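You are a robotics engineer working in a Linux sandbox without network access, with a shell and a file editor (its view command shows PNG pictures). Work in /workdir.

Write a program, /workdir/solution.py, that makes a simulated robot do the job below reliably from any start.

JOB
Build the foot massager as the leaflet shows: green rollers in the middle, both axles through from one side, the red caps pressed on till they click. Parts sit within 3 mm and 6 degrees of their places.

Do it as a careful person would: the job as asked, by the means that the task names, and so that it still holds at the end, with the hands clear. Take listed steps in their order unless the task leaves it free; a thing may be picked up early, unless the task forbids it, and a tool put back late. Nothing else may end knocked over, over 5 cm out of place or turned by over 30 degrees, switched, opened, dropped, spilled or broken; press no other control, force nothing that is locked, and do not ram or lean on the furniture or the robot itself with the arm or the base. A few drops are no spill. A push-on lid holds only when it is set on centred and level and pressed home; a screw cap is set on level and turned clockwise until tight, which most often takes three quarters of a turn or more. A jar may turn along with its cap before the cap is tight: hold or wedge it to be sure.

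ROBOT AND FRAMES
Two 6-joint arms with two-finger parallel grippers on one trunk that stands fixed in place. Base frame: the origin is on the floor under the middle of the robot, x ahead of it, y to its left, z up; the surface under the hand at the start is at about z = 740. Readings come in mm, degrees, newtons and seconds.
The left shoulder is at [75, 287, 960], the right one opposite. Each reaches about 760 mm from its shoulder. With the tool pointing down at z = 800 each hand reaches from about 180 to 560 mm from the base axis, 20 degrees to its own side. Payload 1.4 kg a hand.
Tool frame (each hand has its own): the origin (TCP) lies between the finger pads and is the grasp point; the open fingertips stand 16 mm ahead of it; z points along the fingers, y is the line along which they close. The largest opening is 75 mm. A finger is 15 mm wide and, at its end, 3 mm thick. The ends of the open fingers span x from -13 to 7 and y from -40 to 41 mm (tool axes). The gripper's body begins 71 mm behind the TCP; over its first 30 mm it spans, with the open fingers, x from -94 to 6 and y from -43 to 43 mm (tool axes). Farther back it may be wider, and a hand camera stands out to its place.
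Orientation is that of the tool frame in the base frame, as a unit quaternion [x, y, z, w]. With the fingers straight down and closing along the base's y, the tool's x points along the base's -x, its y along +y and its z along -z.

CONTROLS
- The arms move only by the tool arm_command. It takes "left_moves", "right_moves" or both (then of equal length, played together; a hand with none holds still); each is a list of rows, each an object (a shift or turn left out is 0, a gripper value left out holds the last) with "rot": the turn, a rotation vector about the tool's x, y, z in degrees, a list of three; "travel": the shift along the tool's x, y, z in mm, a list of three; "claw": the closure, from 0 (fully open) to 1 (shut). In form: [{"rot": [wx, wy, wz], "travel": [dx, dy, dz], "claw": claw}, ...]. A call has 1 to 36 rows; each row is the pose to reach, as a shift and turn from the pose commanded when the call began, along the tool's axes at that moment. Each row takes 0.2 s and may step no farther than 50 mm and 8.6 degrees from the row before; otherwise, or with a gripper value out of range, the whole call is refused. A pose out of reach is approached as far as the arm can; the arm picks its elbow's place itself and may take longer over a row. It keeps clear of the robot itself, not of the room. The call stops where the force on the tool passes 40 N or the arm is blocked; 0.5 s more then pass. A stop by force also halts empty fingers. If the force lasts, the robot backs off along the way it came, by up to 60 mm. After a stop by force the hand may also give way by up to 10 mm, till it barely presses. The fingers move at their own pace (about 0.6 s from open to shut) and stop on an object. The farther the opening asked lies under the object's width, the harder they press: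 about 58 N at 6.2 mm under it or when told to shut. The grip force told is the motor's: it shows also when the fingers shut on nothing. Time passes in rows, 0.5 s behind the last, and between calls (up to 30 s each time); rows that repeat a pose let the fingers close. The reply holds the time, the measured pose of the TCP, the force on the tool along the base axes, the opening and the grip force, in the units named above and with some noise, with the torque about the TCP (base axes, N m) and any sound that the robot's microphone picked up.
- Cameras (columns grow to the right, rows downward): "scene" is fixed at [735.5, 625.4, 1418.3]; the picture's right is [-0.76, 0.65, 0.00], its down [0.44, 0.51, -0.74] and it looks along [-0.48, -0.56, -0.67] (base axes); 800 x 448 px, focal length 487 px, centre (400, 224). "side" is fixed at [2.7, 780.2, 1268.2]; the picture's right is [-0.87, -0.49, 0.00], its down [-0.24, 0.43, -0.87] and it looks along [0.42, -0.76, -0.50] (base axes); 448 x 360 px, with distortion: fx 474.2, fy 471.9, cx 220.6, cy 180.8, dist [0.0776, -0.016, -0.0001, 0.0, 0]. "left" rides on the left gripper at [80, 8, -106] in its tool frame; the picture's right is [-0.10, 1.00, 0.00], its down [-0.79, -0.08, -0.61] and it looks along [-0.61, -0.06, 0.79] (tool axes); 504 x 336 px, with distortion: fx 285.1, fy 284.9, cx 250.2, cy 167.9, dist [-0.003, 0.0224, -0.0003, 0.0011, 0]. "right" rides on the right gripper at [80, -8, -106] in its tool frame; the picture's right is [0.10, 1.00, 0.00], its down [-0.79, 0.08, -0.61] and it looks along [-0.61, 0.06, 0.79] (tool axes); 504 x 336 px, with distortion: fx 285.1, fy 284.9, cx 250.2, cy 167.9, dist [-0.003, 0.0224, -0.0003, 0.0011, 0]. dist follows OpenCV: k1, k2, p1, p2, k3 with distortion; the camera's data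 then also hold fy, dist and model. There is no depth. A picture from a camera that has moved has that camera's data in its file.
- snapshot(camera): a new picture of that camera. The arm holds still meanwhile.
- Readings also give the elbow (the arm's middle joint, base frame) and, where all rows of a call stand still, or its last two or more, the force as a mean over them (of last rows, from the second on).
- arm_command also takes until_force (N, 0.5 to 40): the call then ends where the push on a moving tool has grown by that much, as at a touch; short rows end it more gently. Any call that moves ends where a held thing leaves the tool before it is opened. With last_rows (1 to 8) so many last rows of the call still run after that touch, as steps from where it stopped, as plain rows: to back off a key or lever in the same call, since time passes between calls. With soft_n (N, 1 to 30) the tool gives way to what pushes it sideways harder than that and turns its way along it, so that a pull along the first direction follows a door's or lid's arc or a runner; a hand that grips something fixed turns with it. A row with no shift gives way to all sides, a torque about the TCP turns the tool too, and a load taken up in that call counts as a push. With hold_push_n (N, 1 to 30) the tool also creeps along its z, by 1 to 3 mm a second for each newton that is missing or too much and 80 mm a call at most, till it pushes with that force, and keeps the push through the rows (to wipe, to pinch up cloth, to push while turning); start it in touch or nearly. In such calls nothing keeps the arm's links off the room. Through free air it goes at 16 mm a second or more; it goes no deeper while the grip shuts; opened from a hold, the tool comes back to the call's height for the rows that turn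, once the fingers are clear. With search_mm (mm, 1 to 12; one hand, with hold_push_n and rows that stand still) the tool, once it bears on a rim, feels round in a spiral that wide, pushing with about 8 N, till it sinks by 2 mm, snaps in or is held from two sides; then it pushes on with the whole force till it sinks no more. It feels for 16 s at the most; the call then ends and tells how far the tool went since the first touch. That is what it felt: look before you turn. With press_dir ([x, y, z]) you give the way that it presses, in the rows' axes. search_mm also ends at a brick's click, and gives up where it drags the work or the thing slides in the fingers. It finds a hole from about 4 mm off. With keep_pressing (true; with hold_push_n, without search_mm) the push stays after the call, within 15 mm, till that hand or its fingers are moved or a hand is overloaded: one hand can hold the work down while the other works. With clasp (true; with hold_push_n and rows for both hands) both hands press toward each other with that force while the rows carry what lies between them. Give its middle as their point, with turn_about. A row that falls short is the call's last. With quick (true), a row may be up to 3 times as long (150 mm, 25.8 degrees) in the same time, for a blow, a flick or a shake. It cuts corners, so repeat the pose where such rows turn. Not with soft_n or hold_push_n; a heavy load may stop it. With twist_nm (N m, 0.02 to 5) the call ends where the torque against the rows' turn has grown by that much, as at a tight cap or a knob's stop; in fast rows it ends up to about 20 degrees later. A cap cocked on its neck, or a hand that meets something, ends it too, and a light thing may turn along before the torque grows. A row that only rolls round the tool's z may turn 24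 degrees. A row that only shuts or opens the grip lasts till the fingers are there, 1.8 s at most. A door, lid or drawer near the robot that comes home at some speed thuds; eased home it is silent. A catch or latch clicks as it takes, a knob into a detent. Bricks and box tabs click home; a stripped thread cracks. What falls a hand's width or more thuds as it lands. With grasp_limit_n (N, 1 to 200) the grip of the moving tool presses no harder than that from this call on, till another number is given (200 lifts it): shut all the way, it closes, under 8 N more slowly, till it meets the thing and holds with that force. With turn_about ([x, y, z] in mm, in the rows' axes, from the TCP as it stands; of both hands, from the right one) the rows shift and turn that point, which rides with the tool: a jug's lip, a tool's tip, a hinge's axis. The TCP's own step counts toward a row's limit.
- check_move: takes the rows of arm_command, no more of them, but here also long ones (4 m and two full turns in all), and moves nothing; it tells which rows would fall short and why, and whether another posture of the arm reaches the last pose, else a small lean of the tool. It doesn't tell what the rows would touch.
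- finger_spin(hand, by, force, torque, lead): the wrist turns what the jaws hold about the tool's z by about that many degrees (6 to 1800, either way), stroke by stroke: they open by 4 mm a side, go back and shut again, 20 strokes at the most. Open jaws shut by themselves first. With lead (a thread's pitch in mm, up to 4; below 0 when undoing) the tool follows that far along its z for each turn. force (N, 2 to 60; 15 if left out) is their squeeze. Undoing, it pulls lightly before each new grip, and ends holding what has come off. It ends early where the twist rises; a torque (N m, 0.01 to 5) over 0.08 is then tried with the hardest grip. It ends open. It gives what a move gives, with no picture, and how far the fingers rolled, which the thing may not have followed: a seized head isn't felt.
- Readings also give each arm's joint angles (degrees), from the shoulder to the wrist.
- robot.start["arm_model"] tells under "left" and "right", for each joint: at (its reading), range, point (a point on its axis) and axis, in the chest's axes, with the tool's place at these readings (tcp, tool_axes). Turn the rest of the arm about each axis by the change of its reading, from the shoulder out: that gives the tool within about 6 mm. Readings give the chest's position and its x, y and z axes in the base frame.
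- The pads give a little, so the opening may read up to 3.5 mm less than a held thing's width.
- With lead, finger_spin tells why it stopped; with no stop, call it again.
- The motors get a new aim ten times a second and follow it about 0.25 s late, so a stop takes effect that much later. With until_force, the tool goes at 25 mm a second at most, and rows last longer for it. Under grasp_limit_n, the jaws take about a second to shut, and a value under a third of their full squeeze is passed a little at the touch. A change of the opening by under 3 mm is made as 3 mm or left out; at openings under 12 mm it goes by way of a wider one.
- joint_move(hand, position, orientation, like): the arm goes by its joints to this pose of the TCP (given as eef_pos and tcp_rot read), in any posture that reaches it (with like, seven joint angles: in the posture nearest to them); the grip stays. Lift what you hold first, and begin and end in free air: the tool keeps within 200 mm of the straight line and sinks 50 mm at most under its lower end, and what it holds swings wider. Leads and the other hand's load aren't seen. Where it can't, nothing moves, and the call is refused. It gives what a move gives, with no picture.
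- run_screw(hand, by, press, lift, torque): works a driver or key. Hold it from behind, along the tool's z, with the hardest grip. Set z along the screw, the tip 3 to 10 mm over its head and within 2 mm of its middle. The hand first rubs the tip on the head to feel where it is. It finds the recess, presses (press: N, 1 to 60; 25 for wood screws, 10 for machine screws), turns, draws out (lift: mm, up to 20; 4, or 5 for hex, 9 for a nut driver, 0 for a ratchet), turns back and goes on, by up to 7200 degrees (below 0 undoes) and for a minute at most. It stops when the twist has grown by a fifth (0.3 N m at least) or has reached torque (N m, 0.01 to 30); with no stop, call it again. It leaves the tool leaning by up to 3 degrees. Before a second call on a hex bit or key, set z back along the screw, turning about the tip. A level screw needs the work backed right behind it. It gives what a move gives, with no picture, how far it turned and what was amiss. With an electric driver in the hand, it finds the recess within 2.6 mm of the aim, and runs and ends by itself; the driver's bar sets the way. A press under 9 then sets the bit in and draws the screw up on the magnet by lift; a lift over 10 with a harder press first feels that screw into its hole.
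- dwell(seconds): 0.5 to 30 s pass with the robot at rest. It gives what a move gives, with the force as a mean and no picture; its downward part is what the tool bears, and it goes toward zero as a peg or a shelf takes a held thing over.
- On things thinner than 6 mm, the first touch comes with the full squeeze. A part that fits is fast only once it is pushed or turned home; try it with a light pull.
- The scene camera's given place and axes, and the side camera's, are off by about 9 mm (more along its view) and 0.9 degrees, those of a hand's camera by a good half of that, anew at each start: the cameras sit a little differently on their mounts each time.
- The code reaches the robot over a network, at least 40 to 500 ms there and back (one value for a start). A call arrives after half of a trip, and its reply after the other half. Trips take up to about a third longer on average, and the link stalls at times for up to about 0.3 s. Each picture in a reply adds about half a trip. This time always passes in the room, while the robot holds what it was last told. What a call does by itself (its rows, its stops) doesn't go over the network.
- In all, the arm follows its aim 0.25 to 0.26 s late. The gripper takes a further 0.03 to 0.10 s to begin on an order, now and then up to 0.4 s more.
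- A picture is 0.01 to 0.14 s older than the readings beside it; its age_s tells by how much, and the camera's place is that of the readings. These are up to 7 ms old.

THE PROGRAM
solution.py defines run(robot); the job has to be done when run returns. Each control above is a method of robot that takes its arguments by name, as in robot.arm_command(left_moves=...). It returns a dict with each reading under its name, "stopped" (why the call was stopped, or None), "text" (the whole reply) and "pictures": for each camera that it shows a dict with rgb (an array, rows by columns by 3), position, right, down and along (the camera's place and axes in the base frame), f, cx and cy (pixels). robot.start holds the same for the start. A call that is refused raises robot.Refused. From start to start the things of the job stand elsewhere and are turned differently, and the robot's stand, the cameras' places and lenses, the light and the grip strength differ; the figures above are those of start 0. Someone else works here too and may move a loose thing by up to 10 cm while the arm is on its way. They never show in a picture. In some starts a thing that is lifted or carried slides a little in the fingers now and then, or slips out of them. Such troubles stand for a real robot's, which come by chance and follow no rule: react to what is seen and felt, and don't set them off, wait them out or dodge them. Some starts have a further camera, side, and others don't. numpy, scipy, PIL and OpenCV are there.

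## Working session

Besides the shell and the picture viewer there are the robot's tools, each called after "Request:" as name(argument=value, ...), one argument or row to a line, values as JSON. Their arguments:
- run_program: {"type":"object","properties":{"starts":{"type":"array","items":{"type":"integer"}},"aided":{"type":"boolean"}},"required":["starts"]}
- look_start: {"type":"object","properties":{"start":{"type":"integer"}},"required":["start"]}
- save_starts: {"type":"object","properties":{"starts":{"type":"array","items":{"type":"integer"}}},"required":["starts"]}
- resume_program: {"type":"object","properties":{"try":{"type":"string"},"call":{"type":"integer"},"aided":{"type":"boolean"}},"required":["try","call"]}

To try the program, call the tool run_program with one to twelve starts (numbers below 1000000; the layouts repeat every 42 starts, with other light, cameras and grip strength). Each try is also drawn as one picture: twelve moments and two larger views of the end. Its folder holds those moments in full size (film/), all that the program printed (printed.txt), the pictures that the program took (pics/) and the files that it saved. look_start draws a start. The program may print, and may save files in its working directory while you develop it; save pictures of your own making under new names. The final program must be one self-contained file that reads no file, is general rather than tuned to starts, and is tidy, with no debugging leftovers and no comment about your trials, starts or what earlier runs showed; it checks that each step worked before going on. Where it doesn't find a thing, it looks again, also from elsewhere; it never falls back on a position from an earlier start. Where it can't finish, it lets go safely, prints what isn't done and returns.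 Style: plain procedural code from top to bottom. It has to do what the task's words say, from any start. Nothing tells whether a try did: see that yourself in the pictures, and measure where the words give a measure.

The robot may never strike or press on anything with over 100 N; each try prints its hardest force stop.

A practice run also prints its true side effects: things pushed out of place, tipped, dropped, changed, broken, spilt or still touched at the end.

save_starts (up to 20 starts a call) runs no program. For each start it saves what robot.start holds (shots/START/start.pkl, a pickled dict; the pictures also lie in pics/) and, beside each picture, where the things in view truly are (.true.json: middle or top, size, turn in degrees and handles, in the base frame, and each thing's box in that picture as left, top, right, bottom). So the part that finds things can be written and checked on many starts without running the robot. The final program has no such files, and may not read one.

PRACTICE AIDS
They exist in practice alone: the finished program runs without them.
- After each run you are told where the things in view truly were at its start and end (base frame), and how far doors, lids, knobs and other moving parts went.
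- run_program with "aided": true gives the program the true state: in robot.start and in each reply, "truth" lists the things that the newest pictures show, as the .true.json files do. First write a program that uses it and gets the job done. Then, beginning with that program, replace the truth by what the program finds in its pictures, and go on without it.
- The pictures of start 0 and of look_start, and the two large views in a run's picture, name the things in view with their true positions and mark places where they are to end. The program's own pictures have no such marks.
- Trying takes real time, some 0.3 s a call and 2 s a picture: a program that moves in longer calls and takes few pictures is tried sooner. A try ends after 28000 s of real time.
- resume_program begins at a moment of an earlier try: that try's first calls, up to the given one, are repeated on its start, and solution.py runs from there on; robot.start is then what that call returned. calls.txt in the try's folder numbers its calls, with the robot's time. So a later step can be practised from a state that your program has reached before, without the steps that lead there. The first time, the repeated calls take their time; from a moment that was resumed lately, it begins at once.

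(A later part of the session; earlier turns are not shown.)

```bash
cd /workdir; cat src/g_parts.py src/h_frame.py
```

```text
# ---------------------------------------------------------------- finding the parts

COLOUR = {"brown": BROWN, "green": GREEN, "cap": RED, "axle": DARK}
RADIUS = {"brown": ROLLER_RADIUS, "green": ROLLER_RADIUS, "cap": KNOB, "axle": KNOB}
LOOSE = [8, 8, 5, 0.01, 5, 12]        # how far a part may be from a first guess


def place_of(part):
    return world["frame"] @ part["seat"] if "seat" in part else part["place"]


def middle_of(part):
    """The middle of a part, or of an axle's head."""
    return apply(place_of(part), (-HEAD_LENGTH / 2 * (part["kind"] == "axle"), 0, 0))


def things(but=None):
    """The frame and the parts that aren't in a hand, as posed shapes."""
    parts = [(place_of(part), SHAPES[part["kind"]]) for part in world["parts"] if part is not but]
    return [(world["frame"], FRAME)] + parts


def shows(view, point):
    uv = pixels(view, point)
    return lookup(~view["gripper"], uv, False) and norm(point - view["camera"][:3, 3]) < 480


def fit_part(views, place, kind, spread, blockers, rounds=([8, 6, 4], [4, 3, 2])):
    """Fit a part in several pictures at once."""
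    shape = SHAPES[kind]
    for reaches in rounds:
        fits = [fit(view, place, shape, spread, reaches, gripper_of(view) + blockers) for view in views]
        place = fuse(place, spread, [found for found in fits if found["share"] > 0.4])
    agree = sum(found["agree"] for found in fits)
    share = sum(found["agree"] * found["share"] for found in fits) / max(agree, 1)
    return dict(kind=kind, place=place, agree=agree, share=share,
                sure=sum(found["agree"] >= 12 and found["share"] > 0.55 for found in fits))


def spots_of(views, kind):
    """Points at which the pictures agree on a patch of the part's colour and size."""
    height, size = TABLE_Z + RADIUS[kind] + 7, RADIUS[kind] / CELL
    if kind == "axle":
        views = [dict(view, label=np.where((view["label"] == GREY) & (view["light"] < 0.6), DARK, view["label"]))
                 for view in views]
    labels = np.array([seen_from_above(view, height) for view in views])
    share = (labels == COLOUR[kind]).sum(0) / ((labels != UNSEEN).sum(0) + 0.3)
    patches = cv2.GaussianBlur(share, (0, 0), 0.5 * size) - 0.9 * cv2.GaussianBlur(share, (0, 0), 1.5 * size)
    patches[(world["leaflet"] < 5) | (distance_to(world["room"] > 0) > (20 if kind == "axle" else 120))] = 0
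    return [np.r_[spot, height] for spot in peaks(patches, 0.15, 1.6 * RADIUS[kind])]


def shaft_directions(views, head):
    """The two likeliest directions of a shaft from this head."""
    yaws = np.arange(0, 360, 1.5)
    line = [(x, y, 0) for y in (0, 10, -10) for x in range(20, 170, 5)]
    points = np.array([apply(flat(*head, yaw), line) for yaw in yaws])
    score = np.zeros(len(yaws))
    for view in views:
        steel = np.isin(view["label"], (GREY, DARK)) & ~view["gripper"]
        steel = lookup(cv2.dilate(steel.astype(np.uint8), np.ones((3, 3))), pixels(view, points)).reshape(len(yaws), 3, -1)
        score += (steel[:, 0] * (1 - steel[:, 1:].mean(1))).sum(1)
    best = yaws[score.argmax()]
    return best, yaws[np.where(abs(wrap(yaws - best)) > 6, score, -1).argmax()]


def hollow(view, face):
    """Whether the end face of a cap, which looks along this pose's x, has a hole in it."""
    circle = np.array([(0, np.cos(a), np.sin(a)) for a in np.arange(0, 360, 30) * RAD])
    middle, rim = (np.median(lookup(view["rgb"][..., 0], pixels(view, apply(face, radius * circle))))
                   for radius in (1.5, 7))
    say("   hollow", middle, rim)  #D
    return middle < 0.7 * rim


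def identify(views, kind, spot):
    """The pose of a part near this point, however it lies, or None."""
    views = sorted((view for view in views if shows(view, spot)), key=lambda view: norm(spot - view["camera"][:3, 3]))
    views = [view for view in views if view["hand"] == views[0]["hand"]]
    if not views:
        return None
    if kind == "axle":
        guesses = [flat(*spot, yaw) @ shift(x=HEAD_LENGTH / 2) for yaw in shaft_directions(views[:3], spot)]
    else:
        guesses = [flat(*spot, yaw) for yaw in range(0, 180, 30)] + [shift(*spot) @ turn(y=-90)]
    best = max((fit_part(views[:3], guess, kind, LOOSE, things()[:1]) for guess in guesses),
               key=lambda found: found["agree"] * found["share"] ** 2)
    place = best["place"]
    say("   identify", kind, spot, len(views), best["agree"], best["share"], best["sure"], place[:3, 3], place[:3, 0] * 10)  #D
    if best["sure"] < min(2, len(views)) or not -10 < place[2, 3] - TABLE_Z - RADIUS[kind] < 60:
        return None
    if kind == "cap" and place[1, 0] < 0:
        place = place @ turn(z=180)
    if kind != "axle" and abs(place[2, 0]) < np.sin(10 * RAD):
        place = flat(*place[:3, 3], yaw_of(place))
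    return level(place)


def register(views, kind):
    """Note the loose parts of a kind that these pictures show, in place of those thought to be there."""
    world["parts"] = [part for part in world["parts"] if part["kind"] != kind or "seat" in part
                      or sum(shows(view, part["place"][:3, 3]) for view in views) < 2]

    def new(point):
        return all(norm(point - middle_of(part)) > 1.5 * RADIUS[kind] for part in world["parts"] if part["kind"] == kind)

    for spot in spots_of(views, kind):
        part = dict(kind=kind, place=identify(views, kind, spot) if new(spot) else None)
        if part["place"] is not None and new(middle_of(part)):
            world["parts"].append(part)


# ---------------------------------------------------------------- grips and the place of work

# The tool's pose on a level part. The axle is held with the camera on the side of its tip, and the
# cap high up, above the slats of its cradle.
HOLD = {"brown": shift(-5, 0, 5) @ downward(0, 20), "green": shift(-5, 0, 5) @ downward(0, 20),
        "cap": shift(-10, 0, 11.5) @ downward(0, 35), "axle": shift(-12, 0, 7) @ downward(180, -15)}
BACKING = shift(-21, 0, 6) @ downward(0, 35)     # on the head of a seated axle
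WORKER = {"brown": "right", "green": "right", "cap": "right", "axle": "left"}
LEANS = (0, 8, -8, 16, -16, 24, -24, 32, -32)
ROWS = (1, -1)
ROLLERS = ("brown", "green")
PITCH = 40.7                                     # from one roller to the next
OUTER_SEAT = CHEEK_IN - ROLLER_LENGTH / 2        # of a roller that touches its cheek
AXLE_TRAVEL = SHAFT_LENGTH + 18
FOOTPRINT = np.array([(x, y, 0) for x in np.linspace(-76, 76, 9) for y in np.linspace(-70, 70, 9)])
CORRIDOR = np.array([(x, y, 0) for x in np.arange(-280, -76, 12) for y in np.linspace(-53, 53, 9)])
ENDS = np.array([(x, y, 0) for x in (-100, -88, 88, 100) for y in np.linspace(-53, 53, 9)])
LONGEST_LEVER = 395                              # at which a shoulder can still press a cap on


def seat(kind, row, x=0.0):
    """A part's place in the frame, whose x is the way that the axles go in. x shifts the part along it."""
    if kind == "axle":
        return shift(x - CHEEK_OUT, row * ROW, BORE)
    if kind == "cap":
        return shift(x + CHEEK_OUT + CAP_LENGTH / 2, row * ROW, BORE + 0.5) @ turn(z=180)
    return shift(x, row * ROW, BORE - 1) @ turn(z=180)


def seated(kinds=SHAPES, row=None):
    return [part for part in world["parts"]
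            if part["kind"] in kinds and "seat" in part and row in (None, np.sign(part["seat"][1, 3]))]


def loose(kinds=SHAPES):
    return [part for part in world["parts"] if part["kind"] in kinds and "seat" not in part]


def room_for(hand, tools, gap, bodies=()):
    """Degrees that the joints have to spare at these poses, or 0 if the hand would touch something."""
    room = 90.0
    for each in tools:
        q = joints_for(hand, each)
        if q is None:
            return 0.0
        room = min(room, joint_room(hand, q))
    points = np.vstack([apply(each, hand_points(gap)) for each in tools])
    return room if aloft(points, TABLE_Z) and clearance(points, bodies) > 0 else 0.0


def best_lean(hand, places, hold, gap=45, bodies=()):
    """The least roll about a part's axis with which the hand can hold it at all these places, or None."""
    best, most = None, 3
    for lean in LEANS:
        room = room_for(hand, [place @ turn(x=lean) @ hold for place in places], gap, bodies)
        if room > 9:
            return lean
        if room > most:
            best, most = lean, room
    return best


def lean_at(hand, seats, hold, gap=45, bodies=()):
    lean = best_lean(hand, [world["frame"] @ each for each in seats], hold, gap, bodies)
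    if lean is None:
        raise Mishap("the " + hand + " hand has no room at the frame")
    return lean


def threaded():
    return len(seated(["axle"])) == len(ROWS)


def within_reach(frame, spare):
    """Whether the hands can fit every part with the frame standing there, with some lean to spare."""
    jobs = [("left", "axle", HOLD["axle"], -AXLE_TRAVEL - 10, 10, 32),
            ("right", "brown", HOLD["brown"], OUTER_SEAT, -OUTER_SEAT, 16),
            ("right", "cap", HOLD["cap"], 40, -10, 24), ("left", "axle", BACKING, -25, 10, 32)]
    for (hand, kind, hold, first, last, most), row in itertools.product(jobs[threaded():], ROWS):
        lean = best_lean(hand, [frame @ seat(kind, row, x) for x in (first, last)], hold)
        if lean is None or abs(lean) > max(most - spare, 16):
            return False
    return True


def obstacles():
    """A map of the distance to the tray, the rack, the leaflet and the loose parts."""
    layer = np.minimum(world["stock"], world["leaflet"] - 10)
    for part in loose():
        shaft = [(apply(part["place"], (x, 0, 0)), 4) for x in range(0, 171, 8) if part["kind"] == "axle"]
        for point, radius in [(middle_of(part), 1.2 * RADIUS[part["kind"]])] + shaft:
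            layer = np.minimum(layer, norm(GRID - point[:2], axis=2) - radius)
    return layer


def leverage(frames):
    """The longest lever that a push along an axle has about a shoulder, for each place of the frame."""
    return ROW + np.max([abs(((frames[:, :2, 3] - arms[hand]["points"][0, :2]) * frames[:, :2, 1]).sum(1))
                         for hand in HANDS], 0)


def work_cost(frames):
    """How unsuitable places of the frame are: far from the shoulders, askew, or cramped."""
    def placed(points):
        return points @ frames[:, :3, :3].transpose(0, 2, 1) + frames[:, None, :3, 3]

    layer = obstacles()
    rim = on_map(world["room"], placed(0.8 * FOOTPRINT)).min(1)
    room, ends = (on_map(layer, placed(points), 99).min(1) for points in (FOOTPRINT, ENDS if threaded() else CORRIDOR))
    cost = (wrap(np.arctan2(frames[:, 1, 0], frames[:, 0, 0]) / RAD + 95) / 20) ** 2
    cost += threaded() * (np.maximum(leverage(frames) - LONGEST_LEVER + 40, 0) / 20) ** 2
    for hand, xs in (("left", (-100, -100 if threaded() else -270)), ("right", (-20, 100))):
        grips = placed(np.array([(x, row * ROW, 0) for x in xs for row in ROWS]))
        cost += (np.maximum(norm(grips[..., :2] - arms[hand]["points"][0, :2], axis=2).max(1) - 380, 0) / 70) ** 2
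    cost += sum((np.maximum(ample - have, 0) / 15) ** 2 for ample, have in ((50, rim), (35, room), (28, ends)))
    return np.where((rim > 5) & (room > 6) & (ends > 4), cost, np.inf)


def choose_work_place():
    frames = np.array([on_table(x, y, yaw) for x in range(280, 620, 10) for y in range(-120, 240, 10)
                       for yaw in range(-130, -69, 5)])
    cost = work_cost(frames)
    for i in np.argsort(cost)[:min(300, np.isfinite(cost).sum())]:
        if within_reach(frames[i], 8):
            say("work place", frames[i][:2, 3], yaw_of(frames[i]), cost[i], cost.min())  #D
            return frames[i]
    raise Mishap("there is no place to work within reach of both hands")


# ---------------------------------------------------------------- moving the frame

CHEEK_HOLDS = [shift(side * (CHEEK_IN + CHEEK_OUT) / 2, 0, 40) @ downward(heading, pitch)
               for side in (1, -1) for heading in (90, -90) for pitch in (0, 15, 30, -15)]
CHEEK_GAP = 44
HALTS = ((1, 1), (1, 0.5), (0.5, 0.5), (1, 0), (0.5, 0))      # shares of the way and of the turn


def carry_plan(goal):
    """A hand, its hold on a cheek and the frame's places on the way to the goal, or to a halt before it.

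    A frame with parts in it is taken by the top of the cheek, and drawn over the table.
    """
    start, room, loaded = world["frame"], obstacles(), bool(seated())
    spin = wrap(yaw_of(goal) - yaw_of(start), 360 if loaded else 180)
    spins = [spin] if loaded else [spin, spin - 180 * np.sign(spin)]
    holds = [shift(z=17 * loaded) @ hold for hold in CHEEK_HOLDS]
    for (shifted, turned), whole, delay in itertools.product(HALTS, spins, (1, 3)):
        places = [flat(*(start[:3, 3] + (goal - start)[:3, 3] * shifted * share),
                       yaw_of(start) + whole * turned * share ** delay) for share in np.linspace(0, 1, 9)]
        footprints = np.array([apply(place, FOOTPRINT) for place in places])
        least = min(12, on_map(world["leaflet"], footprints[0]).min() - 3)
        if on_map(world["leaflet"], footprints).min() < least or on_map(room, footprints[-1]).min() < 6:
            continue
        if on_map(world["room"], apply(places[-1], 0.8 * FOOTPRINT)).min() < 5:
            continue
        lift = shift(z=0 if loaded else 14 if on_map(room, footprints[1:]).min() > 8 else 62)
        places = [start] + [lift @ place for place in places] + places[-1:]
        stops = [shift(z=45) @ start, *places, shift(z=45) @ places[-1]]
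        options = [(room_for(hand, [place @ hold for place in stops], 45), hand, hold)
                   for hand in HANDS if not arms[hand]["held"] for hold in holds
                   if clearance(apply(start @ hold, hand_points(CHEEK_GAP)), things()[1:]) > 0]
        options = [(min(15, spare) - 25 * hold[2, 2], hand, hold) for spare, hand, hold in options if spare]
        if options:
            say("carry", shifted, turned, whole, delay, lift[2, 3], max(options, key=lambda option: option[0])[:2], max(options, key=lambda option: option[0])[2][:3, 2])  #D
            return *max(options, key=lambda option: option[0])[1:], places
    raise Mishap("neither hand can move the frame")


def touched_frame(place=None):
    """The frame may have moved: the next pictures tell afresh where it stands."""
    add_stand(world["frame"] if place is None else place)


def see_frame(hand, heading=None, x=0):
    """Look at the frame, from further sides if need be, and over the whole table at last."""
    park(OTHER[hand])
    middle = apply(world["frame"], (x, 0, 25))
    heading = bearing(hand, middle) if heading is None else heading
    for swerve, tilt, distance in ((0, 25, 285), (40, 20, 380), (-40, 20, 380)):
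        view = look(hand, middle, heading + swerve, tilt, distance, 23)
        if view and take_in_frame(view):
            return view
    if not find_frame(survey(hand) + survey(OTHER[hand])):
        raise Mishap("the frame is not to be seen")
    raise Mishap("the frame has moved far")


def haul(hand, q):
    """Reach these joint angles against the table's friction, and then let up."""
    arm = arms[hand]
    for _ in range(4):
        if gap_between(tool(hand), tool(hand, q))[0] > 4:
            command({hand: list(np.linspace(arm["aim"], arm["aim"] + 0.7 * (q - arm["q"]), 4)[1:])}, 1)
    command({hand: list(np.linspace(arm["aim"], arm["q"] + arm["droop"], 4)[1:])}, 1)


def carry_frame(goal):
    hand, hold, places = carry_plan(goal)
    see_frame(hand, yaw_of(places[0] @ hold @ turn(y=180)))
    if max(np.divide(gap_between(places[0], world["frame"]), (15, 8))) > 1:
        return
    grasp = world["frame"] @ hold
    travel(hand, shift(z=45) @ grasp)
    set_gap(hand, CHEEK_GAP)
    settle(hand, shift(z=45) @ grasp, 2)
    touched_frame()
    if creep(hand, grasp, 15) and shut(hand, CHEEK_OUT - CHEEK_IN):
        path = [arms[hand]["q"]]
        for place in places[1:-1]:
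            path += line(hand, path[-1], place @ hold, 20)
        if not follow(hand, path[1:], touching=True):
            move(hand, pose(tool(hand)[:3, :3], np.r_[tool(hand)[:2, 3], grasp[2, 3]]), 4, touching=True)
        elif seated():
            haul(hand, path[-1])
        else:
            move(hand, shift(z=-1.5) @ places[-1] @ hold, 3, touching=True)
        say("carried", arms[hand]["gap"], to_step(inv(places[-1] @ hold) @ tool(hand)))  #D
        touched_frame(tool(hand) @ inv(hold))
    release(hand, CHEEK_GAP, (0, 0, 45))
    see_frame(hand)


def face_frame():
    """Call that way the frame's x which leads to the robot's right."""
    if world["frame"][1, 0] > 0 and not seated():
        touched_frame(world["frame"] @ turn(z=180))


def place_frame():
    """Bring the frame to where both hands can work on it."""
    goal = choose_work_place()
    for tolerance in (1.5, 3, 5, 8, 12, 20):
        face_frame()
        now, best = work_cost(np.array([world["frame"], goal]))
        say("frame at", world["stands"][-1], "cost", now, best)  #D
        if now < best + tolerance and within_reach(world["frame"], 0):
            return
        carry_frame(goal)
    raise Mishap("the frame doesn't come to the place of work")
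```

```bash
cd /workdir; cat src/i_handling.py src/k_main.py
```

```text
# ---------------------------------------------------------------- taking parts

OPENING = {"brown": 62, "green": 62, "cap": 40, "axle": 40}
ROLLER_GAP = 53     # the opening with which the fingers fit between the rows


def shut(hand, width):
    """Shut the fingers and tell whether they hold something of this width."""
    set_gap(hand, 0)
    say("shut", hand, arms[hand]["gap"])  #D
    return width - 7 < arms[hand]["gap"] < width + 5


def forget(part):
    world["parts"] = [other for other in world["parts"] if other is not part]


def search(kind, hand, near):
    """Look for loose parts round a point, then over the whole table."""
    park(OTHER[hand])
    target = (*near[:2], TABLE_Z + 20)
    views = [look(hand, target, bearing(hand, near) + swerve, 20, 360) for swerve in (-60, 0, 60)]
    register([view for view in views if view], kind)
    count = sum(part["kind"] == kind for part in world["parts"])
    if count < (4 if kind == "brown" else 2):
        register(survey(hand) + survey(OTHER[hand]), kind)


def grasp_for(hand, part):
    """The part's pose, turned and rolled as the hand can best take it, or None."""
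    kind = part["kind"]
    ways = [part["place"]] + [part["place"] @ turn(z=180)] * (kind in ("brown", "green"))
    for place in sorted(ways, key=lambda way: way[:3, 0] @ world["frame"][:3, 0]):
        lean = best_lean(hand, [place @ shift(z=z) for z in (0, 60)], HOLD[kind], OPENING[kind], things(part))
        if lean is not None:
            return place @ turn(x=lean)
    return None


def slipped(hand):
    return arms[hand]["gap"] < 2 * RADIUS[arms[hand]["held"]["kind"]] - 7


def check_hold(hand):
    if slipped(hand):
        raise Mishap("the " + arms[hand]["held"]["kind"] + " part has slipped out")


def held_place(hand):
    return tool(hand) @ arms[hand]["held"]["grip"]


def hand_bodies(hand):
    return [(tool(hand), fingers(arms[hand]["gap"])), (tool(hand), PALM)]


def sight_held(hand, views):
    """Measure how the held part lies in the fingers, in which it may have slid or swivelled."""
    check_hold(hand)
    dump("held", views, hand=hand)  #D
    held = arms[hand]["held"]
    blockers = things() + hand_bodies(hand)
    fits = []
    spread = [0.3, 0.3, 4, 0.01, 1, 0.5] if views[0]["hand"] == hand else [3, 1.5, 3, 0.01, 3, 1.2]
    for droop in (0, 4, -4, 8, -8, 12, -12, 17, -17, 22, 28, 34):
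        guess = tool(hand) @ turn(y=droop * np.sign(held["grip"][1, 1])) @ held["grip"]
        fits.append(fit_part(views, guess, held["kind"], spread, blockers, ([12, 8, 5], [4, 3, 2])))
        found = fits[-1]  #D
        say("held seen", droop, len(views), found["agree"], found["share"], found["sure"], to_step(inv(held_place(hand)) @ found["place"]))  #D
        if fits[-1]["sure"] == len(views) and fits[-1]["share"] > 0.72:
            break
    found = max(fits, key=lambda each: each["agree"] * each["share"] * (1.25 if each is fits[0] else 1))
    for i, view in enumerate(views): show(view, [(found["place"], held["shape"])], f"held{i}", gripper_of(view) + blockers)  #D
    if not found["sure"]:
        raise Mishap("the " + held["kind"] + " part is not to be seen in the hand")
    held["grip"] = inv(tool(hand)) @ found["place"]


def draw_back(hand):
    """Draw a held axle out of the frame, or a cap off its axle, and raise the hand."""
    held = arms[hand]["held"]
    if held and held["kind"] in ("axle", "cap"):
        length = SHAFT_LENGTH if held["kind"] == "axle" else CAP_LENGTH / 2
        line_up = inv(world["frame"]) @ held_place(hand)
        x, y, z = apply(line_up, (length, 0, 0))
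        depth = 12 + CHEEK_OUT + x if held["kind"] == "axle" else 28 + CHEEK_OUT - x
        if depth > 0 and abs(x) < 110 and abs(abs(y) - ROW) < 9 and abs(z - BORE) < 9 and abs(line_up[0, 0]) > 0.95:
            creep(hand, held_place(hand) @ shift(x=-depth) @ inv(held["grip"]), 12, 9)
    move(hand, raised(hand, tool(hand)), touching=True)


def free_spots(near):
    """Points on the bare table, away from all things and from the axles' way, the nearest first."""
    taken = apply(world["frame"], np.vstack([FOOTPRINT, CORRIDOR]))[:, :2]
    room = np.minimum(np.minimum(obstacles(), world["room"]), cKDTree(taken).query(GRID)[0])
    return peaks(np.minimum(room, 60) - norm(GRID - near[:2], axis=2) / 15 + 30 * (room > 25), 25, 45)


def relay_plan(part):
    """A hand and its poses for taking a part that it cannot use as it lies, and for laying it down well.

    A part that stands on end is tipped most of the way, and falls the rest.
    """
    kind, place, middle = part["kind"], part["place"], middle_of(part)
    if abs(place[2, 0]) > 0.7:
        takes = [(heading, 35, -35) for heading in range(0, 360, 30)]
    else:
        takes = [(yaw_of(place) + swerve, pitch, pitch) for swerve in (0, 180, 90, -90)[:2 if kind == "axle" else 4]
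                 for pitch in (0, 25)]
    corners = np.vstack([corners for corners, _ in SHAPES[kind]["solids"]])
    spots = free_spots(middle)
    for hand, (heading, pitch, tipped) in itertools.product((WORKER[kind], OTHER[WORKER[kind]]), takes):
        take = shift(*middle) @ shift(z=8) @ downward(heading, pitch)
        if arms[hand]["held"] or room_for(hand, [take, shift(z=60) @ take], OPENING[kind], things(part)) < 5:
            continue
        for spot, turned in itertools.product(spots, range(0, 360, 15)):
            put = shift(*spot, TABLE_Z) @ downward(turned, tipped)
            laid = put @ inv(take) @ place
            put = shift(z=TABLE_Z + 1.5 - apply(laid, corners)[:, 2].min()) @ put
            facing = {"cap": laid[1, 0], "axle": -laid[1, 0]}.get(kind, abs(laid[1, 0]))
            if (facing > 0.88 or kind == "cap" and tipped != pitch and facing < -0.88) \
                    and best_lean(WORKER[kind], [flat(*spot, TABLE_Z + RADIUS[kind], yaw_of(laid) % 180)]
                                  if kind != "axle" else [level(laid)], HOLD[kind]) is not None \
                    and room_for(hand, [put, shift(z=60) @ put], OPENING[kind], things(part)) > 5:
                return hand, take, put
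    raise Mishap("neither hand can take the " + kind + " part")


def put_down(hand):
    """Lay what a hand holds on a free part of the table."""
    held = arms[hand]["held"]
    corners = np.vstack([corners for corners, _ in held["shape"]["solids"]])
    line_of_part = np.linspace(corners.min(0), corners.max(0), 20) * [1, 0, 0]
    room = np.minimum(obstacles(), world["room"])
    for spot, yaw in itertools.product(free_spots(tool(hand)[:3, 3]), (-90, 90, -45, 45, 0, 180, -135, 135)):
        place = flat(*spot, TABLE_Z + RADIUS[held["kind"]] + 2, yaw)
        put, points = place @ inv(held["grip"]), apply(place, line_of_part)
        if on_map(room, points).min() > 8 and clearance(points, things()) > 8 \
                and room_for(hand, [put, shift(z=60) @ put], OPENING[held["kind"]], things()) > 5:
            travel(hand, shift(z=20) @ put)
            creep(hand, put, 7, 3)
            release(hand, OPENING[held["kind"]], (0, 0, 50))
            return
    raise Mishap("there is no place to lay the " + held["kind"] + " part down")


def relay(part):
    kind = part["kind"]
    hand, take, put = relay_plan(part)
    say("relay", kind, hand, take[:3, 3], take[:3, 2], put[:3, 3], put[:3, 2])  #D
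    park(OTHER[hand])
    travel(hand, shift(z=60) @ take)
    set_gap(hand, OPENING[kind])
    settle(hand, shift(z=60) @ take, 2)
    if creep(hand, take, 12) and shut(hand, 2 * RADIUS[kind]):
        forget(part)
        arms[hand]["held"] = dict(kind=kind, shape=SHAPES[kind], grip=inv(take) @ part["place"])
        travel(hand, shift(z=20) @ put)
        creep(hand, put, 7, 3)
    release(hand, OPENING[kind], (0, 0, 50))
    search(kind, WORKER[kind], tool(hand)[:3, 3])


def fetch(kind):
    """Take a loose part of this kind, after a close look from two sides."""
    hand = WORKER[kind]
    arm = arms[hand]
    if arm["held"]:
        return
    park(OTHER[hand])
    if not loose([kind]):
        search(kind, hand, world["frame"][:3, 3])
    parts = sorted(loose([kind]), key=lambda part: norm(middle_of(part) - world["frame"][:3, 3]))
    part, place = next(((part, place) for part in parts for place in [grasp_for(hand, part)] if place is not None),
                       (None, None))
    if not parts:
        raise Mishap("no " + kind + " part is to be seen")
    if part is None:
        relay(parts[0])
        raise Mishap("the " + kind + " part had to be laid afresh")
    middle = middle_of(part)
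    set_gap(hand, OPENING[kind])
    across = min((yaw_of(place) + 90, yaw_of(place) - 90), key=lambda yaw: abs(wrap(yaw - bearing(hand, middle))))
    views = [look(hand, middle, across, 30, 210)]
    travel(hand, place @ shift(z=60) @ HOLD[kind])
    views = [view for view in views + [snap(hand)] if view]
    lying = level(place)
    found = fit_part(views, slide(views[-1], lying, SHAPES[kind], 14)[0], kind, [6, 6, 4, 0.01, 1, 8], things(part))
    say("close look", kind, found["agree"], found["share"], found["sure"], to_step(inv(lying) @ found["place"]))  #D
    for i, view in enumerate(views): show(view, [(found["place"], SHAPES[kind])], f"look{i}")  #D
    if found["sure"] < len(views):
        search(kind, hand, middle)
        raise Mishap("the " + kind + " part isn't where it was")
    part["place"] = found["place"]
    if kind == "cap" and hollow(views[-1], found["place"] @ turn(z=180) @ shift(x=CAP_LENGTH / 2)):
        part["place"] = found["place"] @ turn(z=180)
        raise Mishap("the cap lies the other way round")
    place = found["place"] @ inv(lying) @ place
    grasp = place @ HOLD[kind]
    move(hand, place @ shift(z=24) @ HOLD[kind])
    settle(hand, place @ shift(z=24) @ HOLD[kind], 1.5)
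    if creep(hand, grasp, 9):
        settle(hand, grasp, 1.0 if kind == "cap" else 1.5, tries=5)
    taken = shut(hand, 2 * RADIUS[kind])
    offset = apply(inv(tool(hand)), place[:3, 3]) * [1, 0, 1]
    say("grasped", to_step(inv(place) @ tool(hand) @ inv(HOLD[kind])))  #D
    if not taken or not creep(hand, place @ shift(z=10) @ HOLD[kind], 11, 6):
        set_gap(hand, OPENING[kind])
        move(hand, place @ shift(z=60) @ HOLD[kind], touching=True)
        search(kind, hand, middle)
        raise Mishap("the " + kind + " part hasn't come up with the fingers")
    forget(part)
    arm["held"] = dict(kind=kind, shape=SHAPES[kind], grip=pose(inv(HOLD[kind])[:3, :3], offset))
    draw_back(hand)
    check_hold(hand)


def release(hand, gap, way):
    """Open the fingers to a gap and draw the hand off by this shift."""
    set_gap(hand, gap)
    arms[hand]["held"] = None
    move(hand, shift(*way) @ tool(hand), 8, touching=True)
    arms[hand]["claw"] = 0.0


# ---------------------------------------------------------------- the job

def look_round():
    """Find the frame and the parts, and calibrate both arms."""
    if not find_frame(survey("left") + survey("right")):
        raise Mishap("the frame is not to be seen")
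    map_table(25)
    for hand in ("right", "left"):
        study_frame(hand, 5)
    map_table(0)
    for kind in SHAPES:
        register(world["views"], kind)
    say("parts", [(p["kind"], p["place"][:3, 3], round(yaw_of(p["place"]))) for p in world["parts"]])  #D


def set_frame():
    """Stand the frame at the place of work and refine the calibration there."""
    place_frame()
    for hand in HANDS:
        study_frame(hand, 5)
    world["work place"] = world["frame"]
    say("misfits", [round(s["misfit"]) for s in world["sightings"]], [arms[h]["zero"] for h in HANDS])  #D


def build_row(row):
    fill_row(row)
    push_axle(row)


def square_frame():
    """Stand the frame where the shoulders can bear a hard push along the axles, if it can be moved."""
    if leverage(world["frame"][None]) > LONGEST_LEVER and world["misses"] < 3:
        world["misses"] += 1
        set_frame()


def check_build():
    """Space the rollers, and see that the axles and the caps are home."""
    space_rollers()
    for hand, kind, x in (("left", "axle", -70), ("right", "cap", 70)):
        view = see_frame(hand, yaw_of(world["frame"]) + 90, x)
        for part in seated([kind]):
            out = stands_out(view, part)
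            if out is None or abs(out) > 3:
                raise Mishap("the " + kind + " part isn't home")


def recover():
    """Bring both hands up from the work, and look for what they have lost."""
    lost = []
    for hand in ("right", "left"):
        arm = arms[hand]
        if arm["held"] and slipped(hand):
            lost.append((arm["held"]["kind"], hand, held_place(hand)[:3, 3]))
            arm["held"] = None
        elif not arm["held"] and arm["claw"] == 1:
            set_gap(hand, min(arm["gap"] + 14, 75))
        draw_back(hand)
        if not arm["held"]:
            arm["claw"] = 0.0
    for kind, hand, near in lost:
        search(kind, hand, near)


def attempt(step, *details):
    """Do a step, afresh after each mishap. Tells whether it was done."""
    world["misses"] = 0
    for failures in range(9):
        try:
            if failures:
                recover()
            if max(np.divide(gap_between(world.get("work place", world["frame"]), world["frame"]), (30, 10))) > 1:
                set_frame()
            step(*details)
            return True
        except (Mishap, world["robot"].Refused) as mishap:
            print("Mishap:", mishap)
            say("MISHAP", mishap, "\n", traceback.format_exc().split("\n")[-4:-2], truth_local()); checkpoint(f"mishap{DEV['n']}")  #D
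    return False


def let_go():
    """Put down what the hands hold and take them out of the way."""
    for hand in HANDS:
        try:
            recover()
            if arms[hand]["held"]:
                park(OTHER[hand])
                put_down(hand)
            park(hand)
        except (Mishap, world["robot"].Refused) as mishap:
            print("Mishap:", mishap)


STEPS = [("finding the parts", look_round), ("setting the frame", set_frame),
         ("the first row of rollers and its axle", build_row, 1), ("the second row and its axle", build_row, -1),
         ("squaring the frame", square_frame), ("the first cap", press_cap, 1), ("the second cap", press_cap, -1),
         ("spacing the rollers", check_build)]


def run(robot):
    world.update(robot=robot, frame=np.eye(4), sightings=[], stands=[], views=[], parts=[], sounds=[])
    for hand in HANDS:
        set_up_arm(hand, robot.start)
    note(robot.start)
    world["views"] += [sight_fingers(prepare(hand, robot.start["pictures"][hand])) for hand in HANDS]
    for i, (_, *step) in enumerate(STEPS):
        if not attempt(*step):
            print("Not done:", ", ".join(name for name, *_ in STEPS[i:]))
            break
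    else:
        print("The massager is built.")
    let_go()
```

```bash
cd /workdir; cat src/j_steps.py; cat dev/main.py dev/ed.py dev/lib.py
```

```text
# ---------------------------------------------------------------- the rollers

def see_rollers():
    """Measure the seated rollers along their axis. Those that have left their cradles count as loose again."""
    views = {side: see_frame("right", yaw_of(world["frame"]) + 90, 55 * side) for side in (-1, 1)}
    dump("seated2", list(views.values()))  #D
    rollers, strays = seated(ROLLERS), []
    for part in rollers:
        part["seat"][0, 3] = np.clip(part["seat"][0, 3], -ROLLER_LENGTH, ROLLER_LENGTH)
    for part in rollers:
        near = [view for side, view in views.items() if side != -part["side"]]
        found = fit_part(near, place_of(part), part["kind"], [4, 2, 0.5, 0.01, 0.5, 3], things(part)[1:])
        offset = to_step(inv(place_of(part)) @ found["place"])
        if found["sure"] and abs(offset[1]) < 3.5 and abs(offset[5]) < 8:
            part["seat"] = part["seat"] @ shift(x=offset[0])
        elif not seated(["axle"], np.sign(part["seat"][1, 3])):
            strays.append(part)
        say("   seated", part["kind"], part["seat"][:2, 3], found["agree"], found["share"], offset, "STRAY" if strays and strays[-1] is part else "")  #D
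    for side, view in views.items(): show(view, things()[:1] + [(place_of(p), SHAPES[p["kind"]]) for p in world["parts"] if "seat" in p], f"seated{side}")  #D
    for part in strays:
        forget(part)
    for kind in {part["kind"] for part in strays}:
        search(kind, "right", world["frame"][:3, 3])


def over_frame(hand, spot):
    """Bring the hand to a pose that depends on the frame's place, and see from there that the frame is there."""
    for _ in range(3):
        travel(hand, spot())
        view = snap(hand)
        if not take_in_frame(view):
            see_frame(hand)
        elif miss(hand, spot()) < 12:
            return view
    raise Mishap("the frame isn't where it was")


def lay_roller(kind, row, side):
    """Lower a roller into its cradle. An outer one comes down clear of its cheek and is then pushed up to it."""
    hand = WORKER[kind]
    fetch(kind)
    held = arms[hand]["held"]
    others = {part["side"]: part["seat"][0, 3] for part in seated(ROLLERS, row)}
    if not side:
        x = (others[1] + others[-1]) / 2
    else:
        x = side * max(OUTER_SEAT - 5, (OUTER_SEAT + ROLLER_LENGTH + side * others.get(0, -20 * side)) / 2)
    lean = lean_at(hand, [shift(z=z) @ seat(kind, row, x) for z in (50, 5)], inv(held["grip"]), ROLLER_GAP, things())

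    def spot(dx=0, z=50):
        return world["frame"] @ shift(z=z) @ seat(kind, row, x + dx) @ turn(x=lean) @ inv(held["grip"])

    sight_held(hand, [over_frame(hand, spot)])
    touched_frame()
    for dx in (0, 2.5, -2.5, 5, -5) if 0 in others or not side else (0, -3 * side, -6 * side):
        settle(hand, spot(dx, 49), 0.8, focus(loose=tool(hand)[2, :3]))
        if creep(hand, spot(dx, 4), 7, 3):
            break
        check_hold(hand)
        move(hand, spot(dx, 49), touching=True)
    else:
        raise Mishap("the roller meets something on its way down")
    if side:
        dx = side * (OUTER_SEAT + 3) - x
        creep(hand, spot(dx, 0), 6)
    settle(hand, spot(dx, -0.5), 1.2, tries=2)
    check_hold(hand)
    say("laid", lean, dx, apply(inv(world["frame"]), held_place(hand)[:3, 3]))  #D
    release(hand, ROLLER_GAP, spot()[:3, :3] @ held["grip"][:3, 2] * 45)
    world["parts"].append(dict(kind=kind, side=side, seat=seat(kind, row, side * OUTER_SEAT)))


def shift_roller(part, distance):
    """Slide a seated roller along the frame's x."""
    hand, hold = "right", shift(z=4) @ HOLD[part["kind"]]
    lean = lean_at(hand, [shift(x, 0, z) @ part["seat"] for x, z in ((0, 45), (0, 2), (distance / 2, 2))],
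                   hold, ROLLER_GAP, things(part))

    def spot(z=45):
        return world["frame"] @ part["seat"] @ turn(x=lean) @ shift(z=z) @ hold

    set_gap(hand, ROLLER_GAP)
    over_frame(hand, spot)
    settle(hand, spot(), 1.0, focus(loose=tool(hand)[2, :3]))
    touched_frame()
    if creep(hand, spot(0), 12):
        settle(hand, spot(0), 1.0, tries=4)
        if shut(hand, 2 * ROLLER_RADIUS):
            goal = shift(*world["frame"][:3, 0] * distance) @ tool(hand)
            creep(hand, goal, 5)
            settle(hand, goal, 0.7, tries=3)
            say("shifted", part["kind"], distance, to_step(inv(world["frame"]) @ tool(hand) @ inv(goal) @ world["frame"]))  #D
            part["seat"] = shift(x=distance) @ part["seat"]
    release(hand, ROLLER_GAP, (spot() - spot(0))[:3, 3])


def fill_row(row):
    """Lay the rollers that a row lacks: first the brown ones at the cheeks, then the green one between them."""
    for _ in range(10):
        held = arms["right"]["held"]
        if not held and seated(ROLLERS):
            see_rollers()
        there = {part["side"]: part for part in seated(ROLLERS, row)}
        lacking = [side for side in (-1, 1, 0) if side not in there]
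        astray = [part for side, part in there.items() if side and side * part["seat"][0, 3] < PITCH]
        if not lacking:
            return
        if lacking == [0] and astray and not held:
            shift_roller(astray[0], astray[0]["side"] * (OUTER_SEAT + 2) - astray[0]["seat"][0, 3])
        else:
            lay_roller("brown" if lacking[0] else "green", row, lacking[0])
        say("TRUTH", truth_local())  #D
    raise Mishap("the rollers don't stay in their cradles")


def space_rollers():
    """Spread the rollers evenly, which their axles have dragged to one side."""
    for _ in range(5):
        see_rollers()
        jobs = []
        for part in seated(ROLLERS):
            x, goal = part["seat"][0, 3], part["side"] * PITCH
            if not -1.2 < (x - goal) * (part["side"] or 1) < (1.9 if part["side"] else 1.2):
                jobs.append((part, goal - np.clip(x, -OUTER_SEAT, OUTER_SEAT)))
        if not jobs:
            return
        for part, distance in sorted(jobs, key=lambda job: -job[0]["side"] * np.sign(job[1])):
            shift_roller(part, distance)
        say("TRUTH", truth_local())  #D
    raise Mishap("the rollers don't stay evenly spaced")


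# ---------------------------------------------------------------- the axles

AXLE_STAGES = (-157, -140, -100, -58, -18, 2)     # each ends just past a place where the tip may catch
TIP_OFFSETS = ((0, 0), (0, -2), (0, 2), (2, 0), (-2, 0), (0, -4), (3, -2), (-3, -2))


def sight_from_other(hand, target, distance, viewpoints):
    """Measure with the other hand's camera how the part in this hand lies to the frame."""
    views = [look(OTHER[hand], apply(world["frame"], target), yaw_of(world["frame"]) + heading, tilt, distance, 30)
             for heading, tilt in viewpoints]
    views = [view for view in views if view and take_in_frame(view)]
    if not views:
        raise Mishap("the frame is out of sight")
    sight_held(hand, views)


def watch_frame(before):
    """Follow the frame with the right camera, which stands still. Gives the new fit and how far it was pushed along."""
    seen = fit_frame(snap("right"), before["place"])
    if not seen["score"]:
        raise Mishap("the frame isn't where it was")
    moved = to_step(inv(before["place"]) @ seen["place"])
    touched_frame(world["frame"] @ flat(*moved[:2], 0, moved[5]))
    return seen, moved[0]


def push_axle(row):
    """Push an axle through a row. Where its tip catches, draw it back a little and aim it beside the last try."""
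    hand = "left"
    fetch("axle")
    held = arms[hand]["held"]
    lean = lean_at(hand, [seat("axle", row, x) for x in (-AXLE_TRAVEL, 5)], HOLD["axle"])

    def spot(x, y=0, z=0):
        """The axle at x from home, with its tip set off by y and z: once well inside, by a tilt about the hole."""
        depth = SHAFT_LENGTH + x - 7
        aside = turn(0, -z / depth / RAD, y / depth / RAD) if depth > 40 else shift(0, y, z)
        return world["frame"] @ seat("axle", row, 7) @ aside @ shift(x=x - 7) @ turn(x=lean) @ inv(held["grip"])

    park("right")
    travel(hand, raised(hand, spot(-AXLE_TRAVEL)))
    sight_from_other(hand, (-80, 0, 45), 310, [(115, 45)])
    weights = focus(apply(held["grip"], [(0, 0, 0), (SHAFT_LENGTH, 0, 0)]), held["grip"][:3, 0])
    travel(hand, spot(-AXLE_TRAVEL))
    settle(hand, spot(8 - AXLE_TRAVEL), 1.2, weights)
    sight_from_other(hand, (-80, 0, 30), 310, [(105, 45), (140, 10)])
    spare = line(hand, arms[hand]["q"], spot(5), 70)
    view = look("right", apply(world["frame"], (0, 0, 25)), yaw_of(world["frame"]) + 160, 30, 320, 28, spare)
    seen = fit_frame(view, world["frame"]) if view else dict(score=0)
    if not seen["score"] or gap_between(seen["place"], world["frame"])[0] > 6:
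        raise Mishap("the frame isn't where it was")
    settle(hand, spot(10 - AXLE_TRAVEL), 1.0, weights)
    touched_frame()
    for x in AXLE_STAGES:
        for offset in TIP_OFFSETS:
            if any(offset):
                creep(hand, spot(x - 26), 12, 8, weights)
                settle(hand, spot(x - 24, *offset), 1.0, weights, 4)
            done = creep(hand, spot(x, *offset), 8, 4, weights) and settle(hand, spot(x, *offset), 2, weights, 3)
            seen, pushed = watch_frame(seen)
            say("axle in", x, offset, done, pushed, to_step(inv(spot(x) @ held["grip"]) @ held_place(hand)), truth_local("steel"))  #D
            check_hold(hand)
            if x > 0 or done and pushed < 3:
                break
        else:
            raise Mishap("the axle has caught on its way")
    release(hand, OPENING["axle"], spot(0)[:3, :3] @ held["grip"][:3, :3] @ (-8, 0, 30))
    world["parts"].append(dict(kind="axle", seat=seat("axle", row)))


# ---------------------------------------------------------------- the caps

CAP_OFFSETS = ((0, 0), (0, -2), (0, 2), (2, 0), (-2, 0))
FLEX = 0.05     # the share by which the joints give way further than they read


def strain(hand, point, way):
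    """Degrees by which the joints give way for each newton of a push through a point.

    A command far ahead of its hand counts as a block, so the push is aimed as far downward as
    keeps that lead short.
    """
    arm = arms[hand]
    _, axes, points = chain(hand, arm["q"] + arm["zero"], arm["base"])
    effect = jacobian(axes, points, point)[:3]
    for down in np.arange(0, 0.65, 0.1):
        give = (way - (0, 0, down)) @ effect / RAD / 1000 / STIFFNESS
        if norm(effect @ give) < 4.2:
            break
    say("strain", hand, down, give * 30)  #D
    return give


def clicked():
    """Whether the cap was heard to snap on, and not to pop off since."""
    return world["sounds"][-1:] in (["snap"], ["click"])


def squeeze(point, way, span):
    """Press the hands together along a line, harder and harder, until something clicks.

    The joints are commanded as much further as they give way, so that the hands keep their poses.
    False if the hands are held further apart than span.
    """
    poses = {hand: tool(hand) for hand in HANDS}
    give = {hand: strain(hand, point, SIDE[hand] * way) for hand in HANDS}
    extra = {hand: np.zeros(6) for hand in HANDS}
    bent = {hand: arms[hand]["q"] for hand in HANDS}
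    distance, closed = (poses["right"] - poses["left"])[:3, 3] @ way - span, 0
    for force in range(4, 36, 2):
        aims = {}
        for hand, share in zip(HANDS, (0.35, -0.65)):
            q = line(hand, bent[hand], shift(*way * closed * share) @ poses[hand], 50)[-1]
            extra[hand] = np.clip(extra[hand] + 0.3 * (q - bent[hand]), -3, 3)
            aims[hand] = [q + arms[hand]["droop"] + extra[hand] + (1 + FLEX) * force * give[hand]]
        if force > 12 and closed < distance - 4 or any(abs(aims[hand][0] - arms[hand]["q"])[0] > 9.7 for hand in HANDS):
            break
        done = command(aims, hold=1)
        bent = {hand: arms[hand]["q"] - done * FLEX * force * give[hand] for hand in HANDS}
        closed = sum(SIDE[hand] * (tool(hand, bent[hand]) - poses[hand])[:3, 3] @ way for hand in HANDS)
        say("squeeze", force, done, *[to_step(inv(world["frame"]) @ tool(h, bent[h]) @ inv(poses[h]) @ shift(*point) @ pose(world["frame"][:3, :3])) - np.r_[apply(inv(world["frame"]), point), 0, 0, 0] for h in HANDS], closed - distance, world["frame"][:3, :3].T @ world["robot"].last["left_force"], world["frame"][:3, :3].T @ world["robot"].last["right_force"], np.array([(arms[h]["aim"] - arms[h]["q"])[0] for h in HANDS]))  #D
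        if DEBUG_SQUEEZE: snap("right"); say("      ", truth_local("axle"))  #D
        if not done or clicked():
            break
    command({hand: list(np.linspace(arm["aim"], bent[hand] + arm["droop"], 13)[1:]) for hand, arm in arms.items()}, 1)
    say("eased", *[to_step(inv(world["frame"]) @ tool(h) @ inv(poses[h]) @ shift(*point) @ pose(world["frame"][:3, :3])) - np.r_[apply(inv(world["frame"]), point), 0, 0, 0] for h in HANDS], world["robot"].last["left_force"], world["robot"].last["right_force"])  #D
    return clicked() or closed > distance - 4


def stands_out(view, part):
    """How far a seated axle or cap is seen from its place, along its own x, or None if it isn't seen."""
    found = fit_part([view], place_of(part), part["kind"], [4, 0.5, 0.5, 0.01, 0.1, 0.1], things(part))
    say("   home", part["kind"], found["agree"], found["share"], found["sure"], to_step(inv(place_of(part)) @ found["place"]))  #D
    show(view, [(world["frame"], FRAME), (found["place"], SHAPES[part["kind"]])], "home", gripper_of(view) + things(part))  #D
    return to_step(inv(place_of(part)) @ found["place"])[0] if found["sure"] else None


def take_end(part):
    """Take a seated axle by its head, or a cap on its tip. Gives how far that stands from home."""
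    kind = part["kind"]
    hand, hold = WORKER[kind], BACKING if kind == "axle" else HOLD[kind]
    lean = lean_at(hand, [shift(z=z) @ part["seat"] for z in (0, 45)], hold, OPENING[kind], things()[:1])

    def spot(x=-25, z=45):
        return place_of(part) @ turn(x=lean) @ shift(x, 0, z) @ hold

    arms[hand]["claw"] = 1 - OPENING[kind] / 75
    out = min(stands_out(over_frame(hand, spot), part) or 0, 0)
    move(hand, spot(out - 4, 24))
    settle(hand, spot(out - 4, 24), 1.5)
    touched_frame()
    if creep(hand, spot(out, 0), 9):
        settle(hand, spot(out, 0), 1.2, tries=4)
    if not shut(hand, 2 * KNOB):
        if kind == "cap":
            forget(part)
        raise Mishap("the fingers missed the " + kind + " part at the frame")
    return -out


def offer_cap(row):
    """Slip a cap over the tip of an axle, whose head the left hand takes. Gives how far it is from home."""
    hand = "right"
    fetch("cap")
    held = arms[hand]["held"]
    aside = shift(0, *CAP_OFFSETS[world["misses"] % len(CAP_OFFSETS)])
    lean = lean_at(hand, [seat("cap", row, x) for x in (35, 0)], HOLD["cap"])

    def spot(x=30, z=32):
        return world["frame"] @ aside @ shift(z=z) @ seat("cap", row, x) @ turn(x=lean) @ inv(held["grip"])

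    over_frame(hand, spot)
    sight_from_other(hand, (70, 15 * row, 45), 260, [(50, 40), (-15, 40)])
    say("TRUTH", truth_local("axle"), "thought", apply(inv(world["frame"]), held_place(hand)[:3, 3]))  #D
    out = take_end(*seated(["axle"], row))
    backing = tool("left")
    check_hold(hand)
    weights = focus(apply(held["grip"], [(0, 0, 0), (40, 0, 0)]), held["grip"][:3, 0])
    move(hand, spot(26, 0))
    settle(hand, spot(22, 0), 0.8, weights)
    for x in (17, 13, 9, 5):
        if not creep(hand, spot(x, 0), 5, 2, weights):
            break
    check_hold(hand)
    return out + (tool(hand) - spot(0, 0) + backing - tool("left"))[:3, 3] @ world["frame"][:3, 0]


def press_cap(row):
    """Press a cap on the tip of an axle, whose head the left hand holds against it."""
    if seated(["cap"], row):
        distance = sum(take_end(part) for part in seated(["cap", "axle"], row)[::-1])
    else:
        distance = offer_cap(row)
    cap, way = dict(kind="cap", seat=seat("cap", row)), world["frame"][:3, 0]
    span = (tool("right") - tool("left"))[:3, 3] @ way - distance
    world["sounds"] = []
    touched_frame()
    for _ in range(3):
        if not clicked() and not squeeze(middle_of(cap), way, span):
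            world["misses"] += 1
            raise Mishap("the cap hasn't gone on the axle")
    if arms["right"]["held"]:
        check_hold("right")
        world["parts"].append(cap)
    set_gap("right", OPENING["cap"])
    for hand in HANDS:
        release(hand, OPENING["cap"], -50 * tool(hand)[:3, 2])
    if not clicked():
        raise Mishap("the cap hasn't clicked")



NAMES = ["studied", "placed", "row1", "row-1", "squared", "cap1", "cap-1", "spaced"]
def run(robot):
    robot = Spy(robot)
    world.update(robot=robot, frame=np.eye(4), sightings=[], stands=[], views=[], parts=[], sounds=[])
    if RESUME: restore(RESUME); note(robot.start) if "left_eef_pos" in robot.start else None
    else:
        for hand in HANDS: set_up_arm(hand, robot.start)
        note(robot.start)
        world["views"] += [sight_fingers(prepare(hand, robot.start["pictures"][hand])) for hand in HANDS]
    skip = bool(RESUME)
    if RESUME and "state_mishap" in RESUME:
        first = DEV["stage"]; recover(); skip = False
    else: first = 0
    try:
        for i, (name, (_, *step)) in enumerate(zip(NAMES, STEPS)):
            if i < first: continue
            if skip: skip = not RESUME.endswith(f"state_{name}.pkl"); continue
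            DEV["stage"] = i
            if not attempt(*step): say("NOT DONE", name); print("NOT DONE", name); break
            say("TRUTH", truth_local()); checkpoint(name)
            if name == STOP: break
        else: say("BUILT"); print("BUILT")
        let_go()
    except Exception:
        say(traceback.format_exc()); checkpoint("failed")
    say("real", time.time() - DEV["t0"])
def sub(f,a,b,n=1):
    f='/workdir/'+(f if '.' in f else 'src/'+f+'.py')
    s=open(f).read(); assert s.count(a)>=1,(f,a); open(f,'w').write(s.replace(a,b) if n==0 else s.replace(a,b,n))
def redef(f,name,new):
    """replace a top-level def"""
    import re
    f='/workdir/'+(f if '.' in f else 'src/'+f+'.py');s=open(f).read();a=s.index('def '+name+'(')
    m=re.search(r'\n\n\n(?=\S)',s[a:]);b=a+m.start() if m else len(s.rstrip())
    open(f,'w').write(s[:a]+new.strip('\n')+s[b:] if new.strip() else s[:a]+s[b+3:])
"""offline access to the solution's pieces"""
import glob,pickle,os,json,time
_src=''.join(open(f).read() for f in sorted(glob.glob('/workdir/src/*.py')))+open('/workdir/dev/devkit.py').read()
open('/workdir/dev/_all.py','w').write(_src)
exec(compile(_src,'/workdir/dev/_all.py','exec'))
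DEV['offline']=True
np.set_printoptions(precision=2,suppress=True,linewidth=200)
from mont import mont
def begin_offline(st):
    arms.clear();world.clear();world.update(sightings=[],stands=[],views=[])
    for h in HANDS: set_up_arm(h,st)
    note(st)
    return {h:sight_fingers(prepare(h,st['pictures'][h])) for h in HANDS}
def crop(view,im,pt,r,k):
    u,v=(pixels(view,np.array(pt))*k).astype(int);im=np.pad(im,((r*k*2,)*2,(r*k*2,)*2,(0,0)));u=np.clip(u,-r*k,504*k)+2*r*k;v=np.clip(v,-r*k,336*k)+2*r*k
    return np.ascontiguousarray(im[v-r*k:v+r*k,u-r*k:u+r*k])
def load_pic(f,gap=75):
    p=json.load(open(f[:-4]+'.json'));p['rgb']=np.array(Image.open(f).convert('RGB'));h='left' if 'left' in f.split('/')[-1] else 'right'
    arms[h]['gap']=gap;C=given_camera(p)@inv(arms[h]['mount']);arms[h]['q']=joints_for(h,arms[h]['base']@C)+arms[h]['zero']
    return mask_gripper(prepare(h,p))
```

```bash
cd /workdir; cat lg ls1; awk '$1>=430 && $1<=600' runs/038_start11/log.txt | grep -v "settle\|  look\|frame seen" | cut -c1-260 | head -120
```

```text
#!/bin/bash
# lg [prefix] : print the log of a run without the trivial lines
if [ -n "$1" ]; then d=$(ls -d /workdir/runs/$1*/ | head -1); else d=$(ls -d /workdir/runs/*/ | tail -1); fi
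echo $d; cut -c1-190 $d/log.txt | grep -v -e 'settle [a-z]* \[[0-9.]*\]$' -e CHECKPOINT -e '~~~' -e '   identify'
#!/bin/bash
# ls1 prefix : short summary of runs
for d in /workdir/runs/$1*/; do echo "== $d"; grep -A1 -e MISHAP $d/log.txt | grep -v '^--' | cut -c1-${2:-170}; grep -e TEXT -e HALT -e STRAY -e 'NOT DONE' -e BUILT -e Error -e real -e 'carry ' $d/log.txt | cut -c1-170; grep TRUTH $d/log.txt | tail -1 | cut -c1-400; done
```

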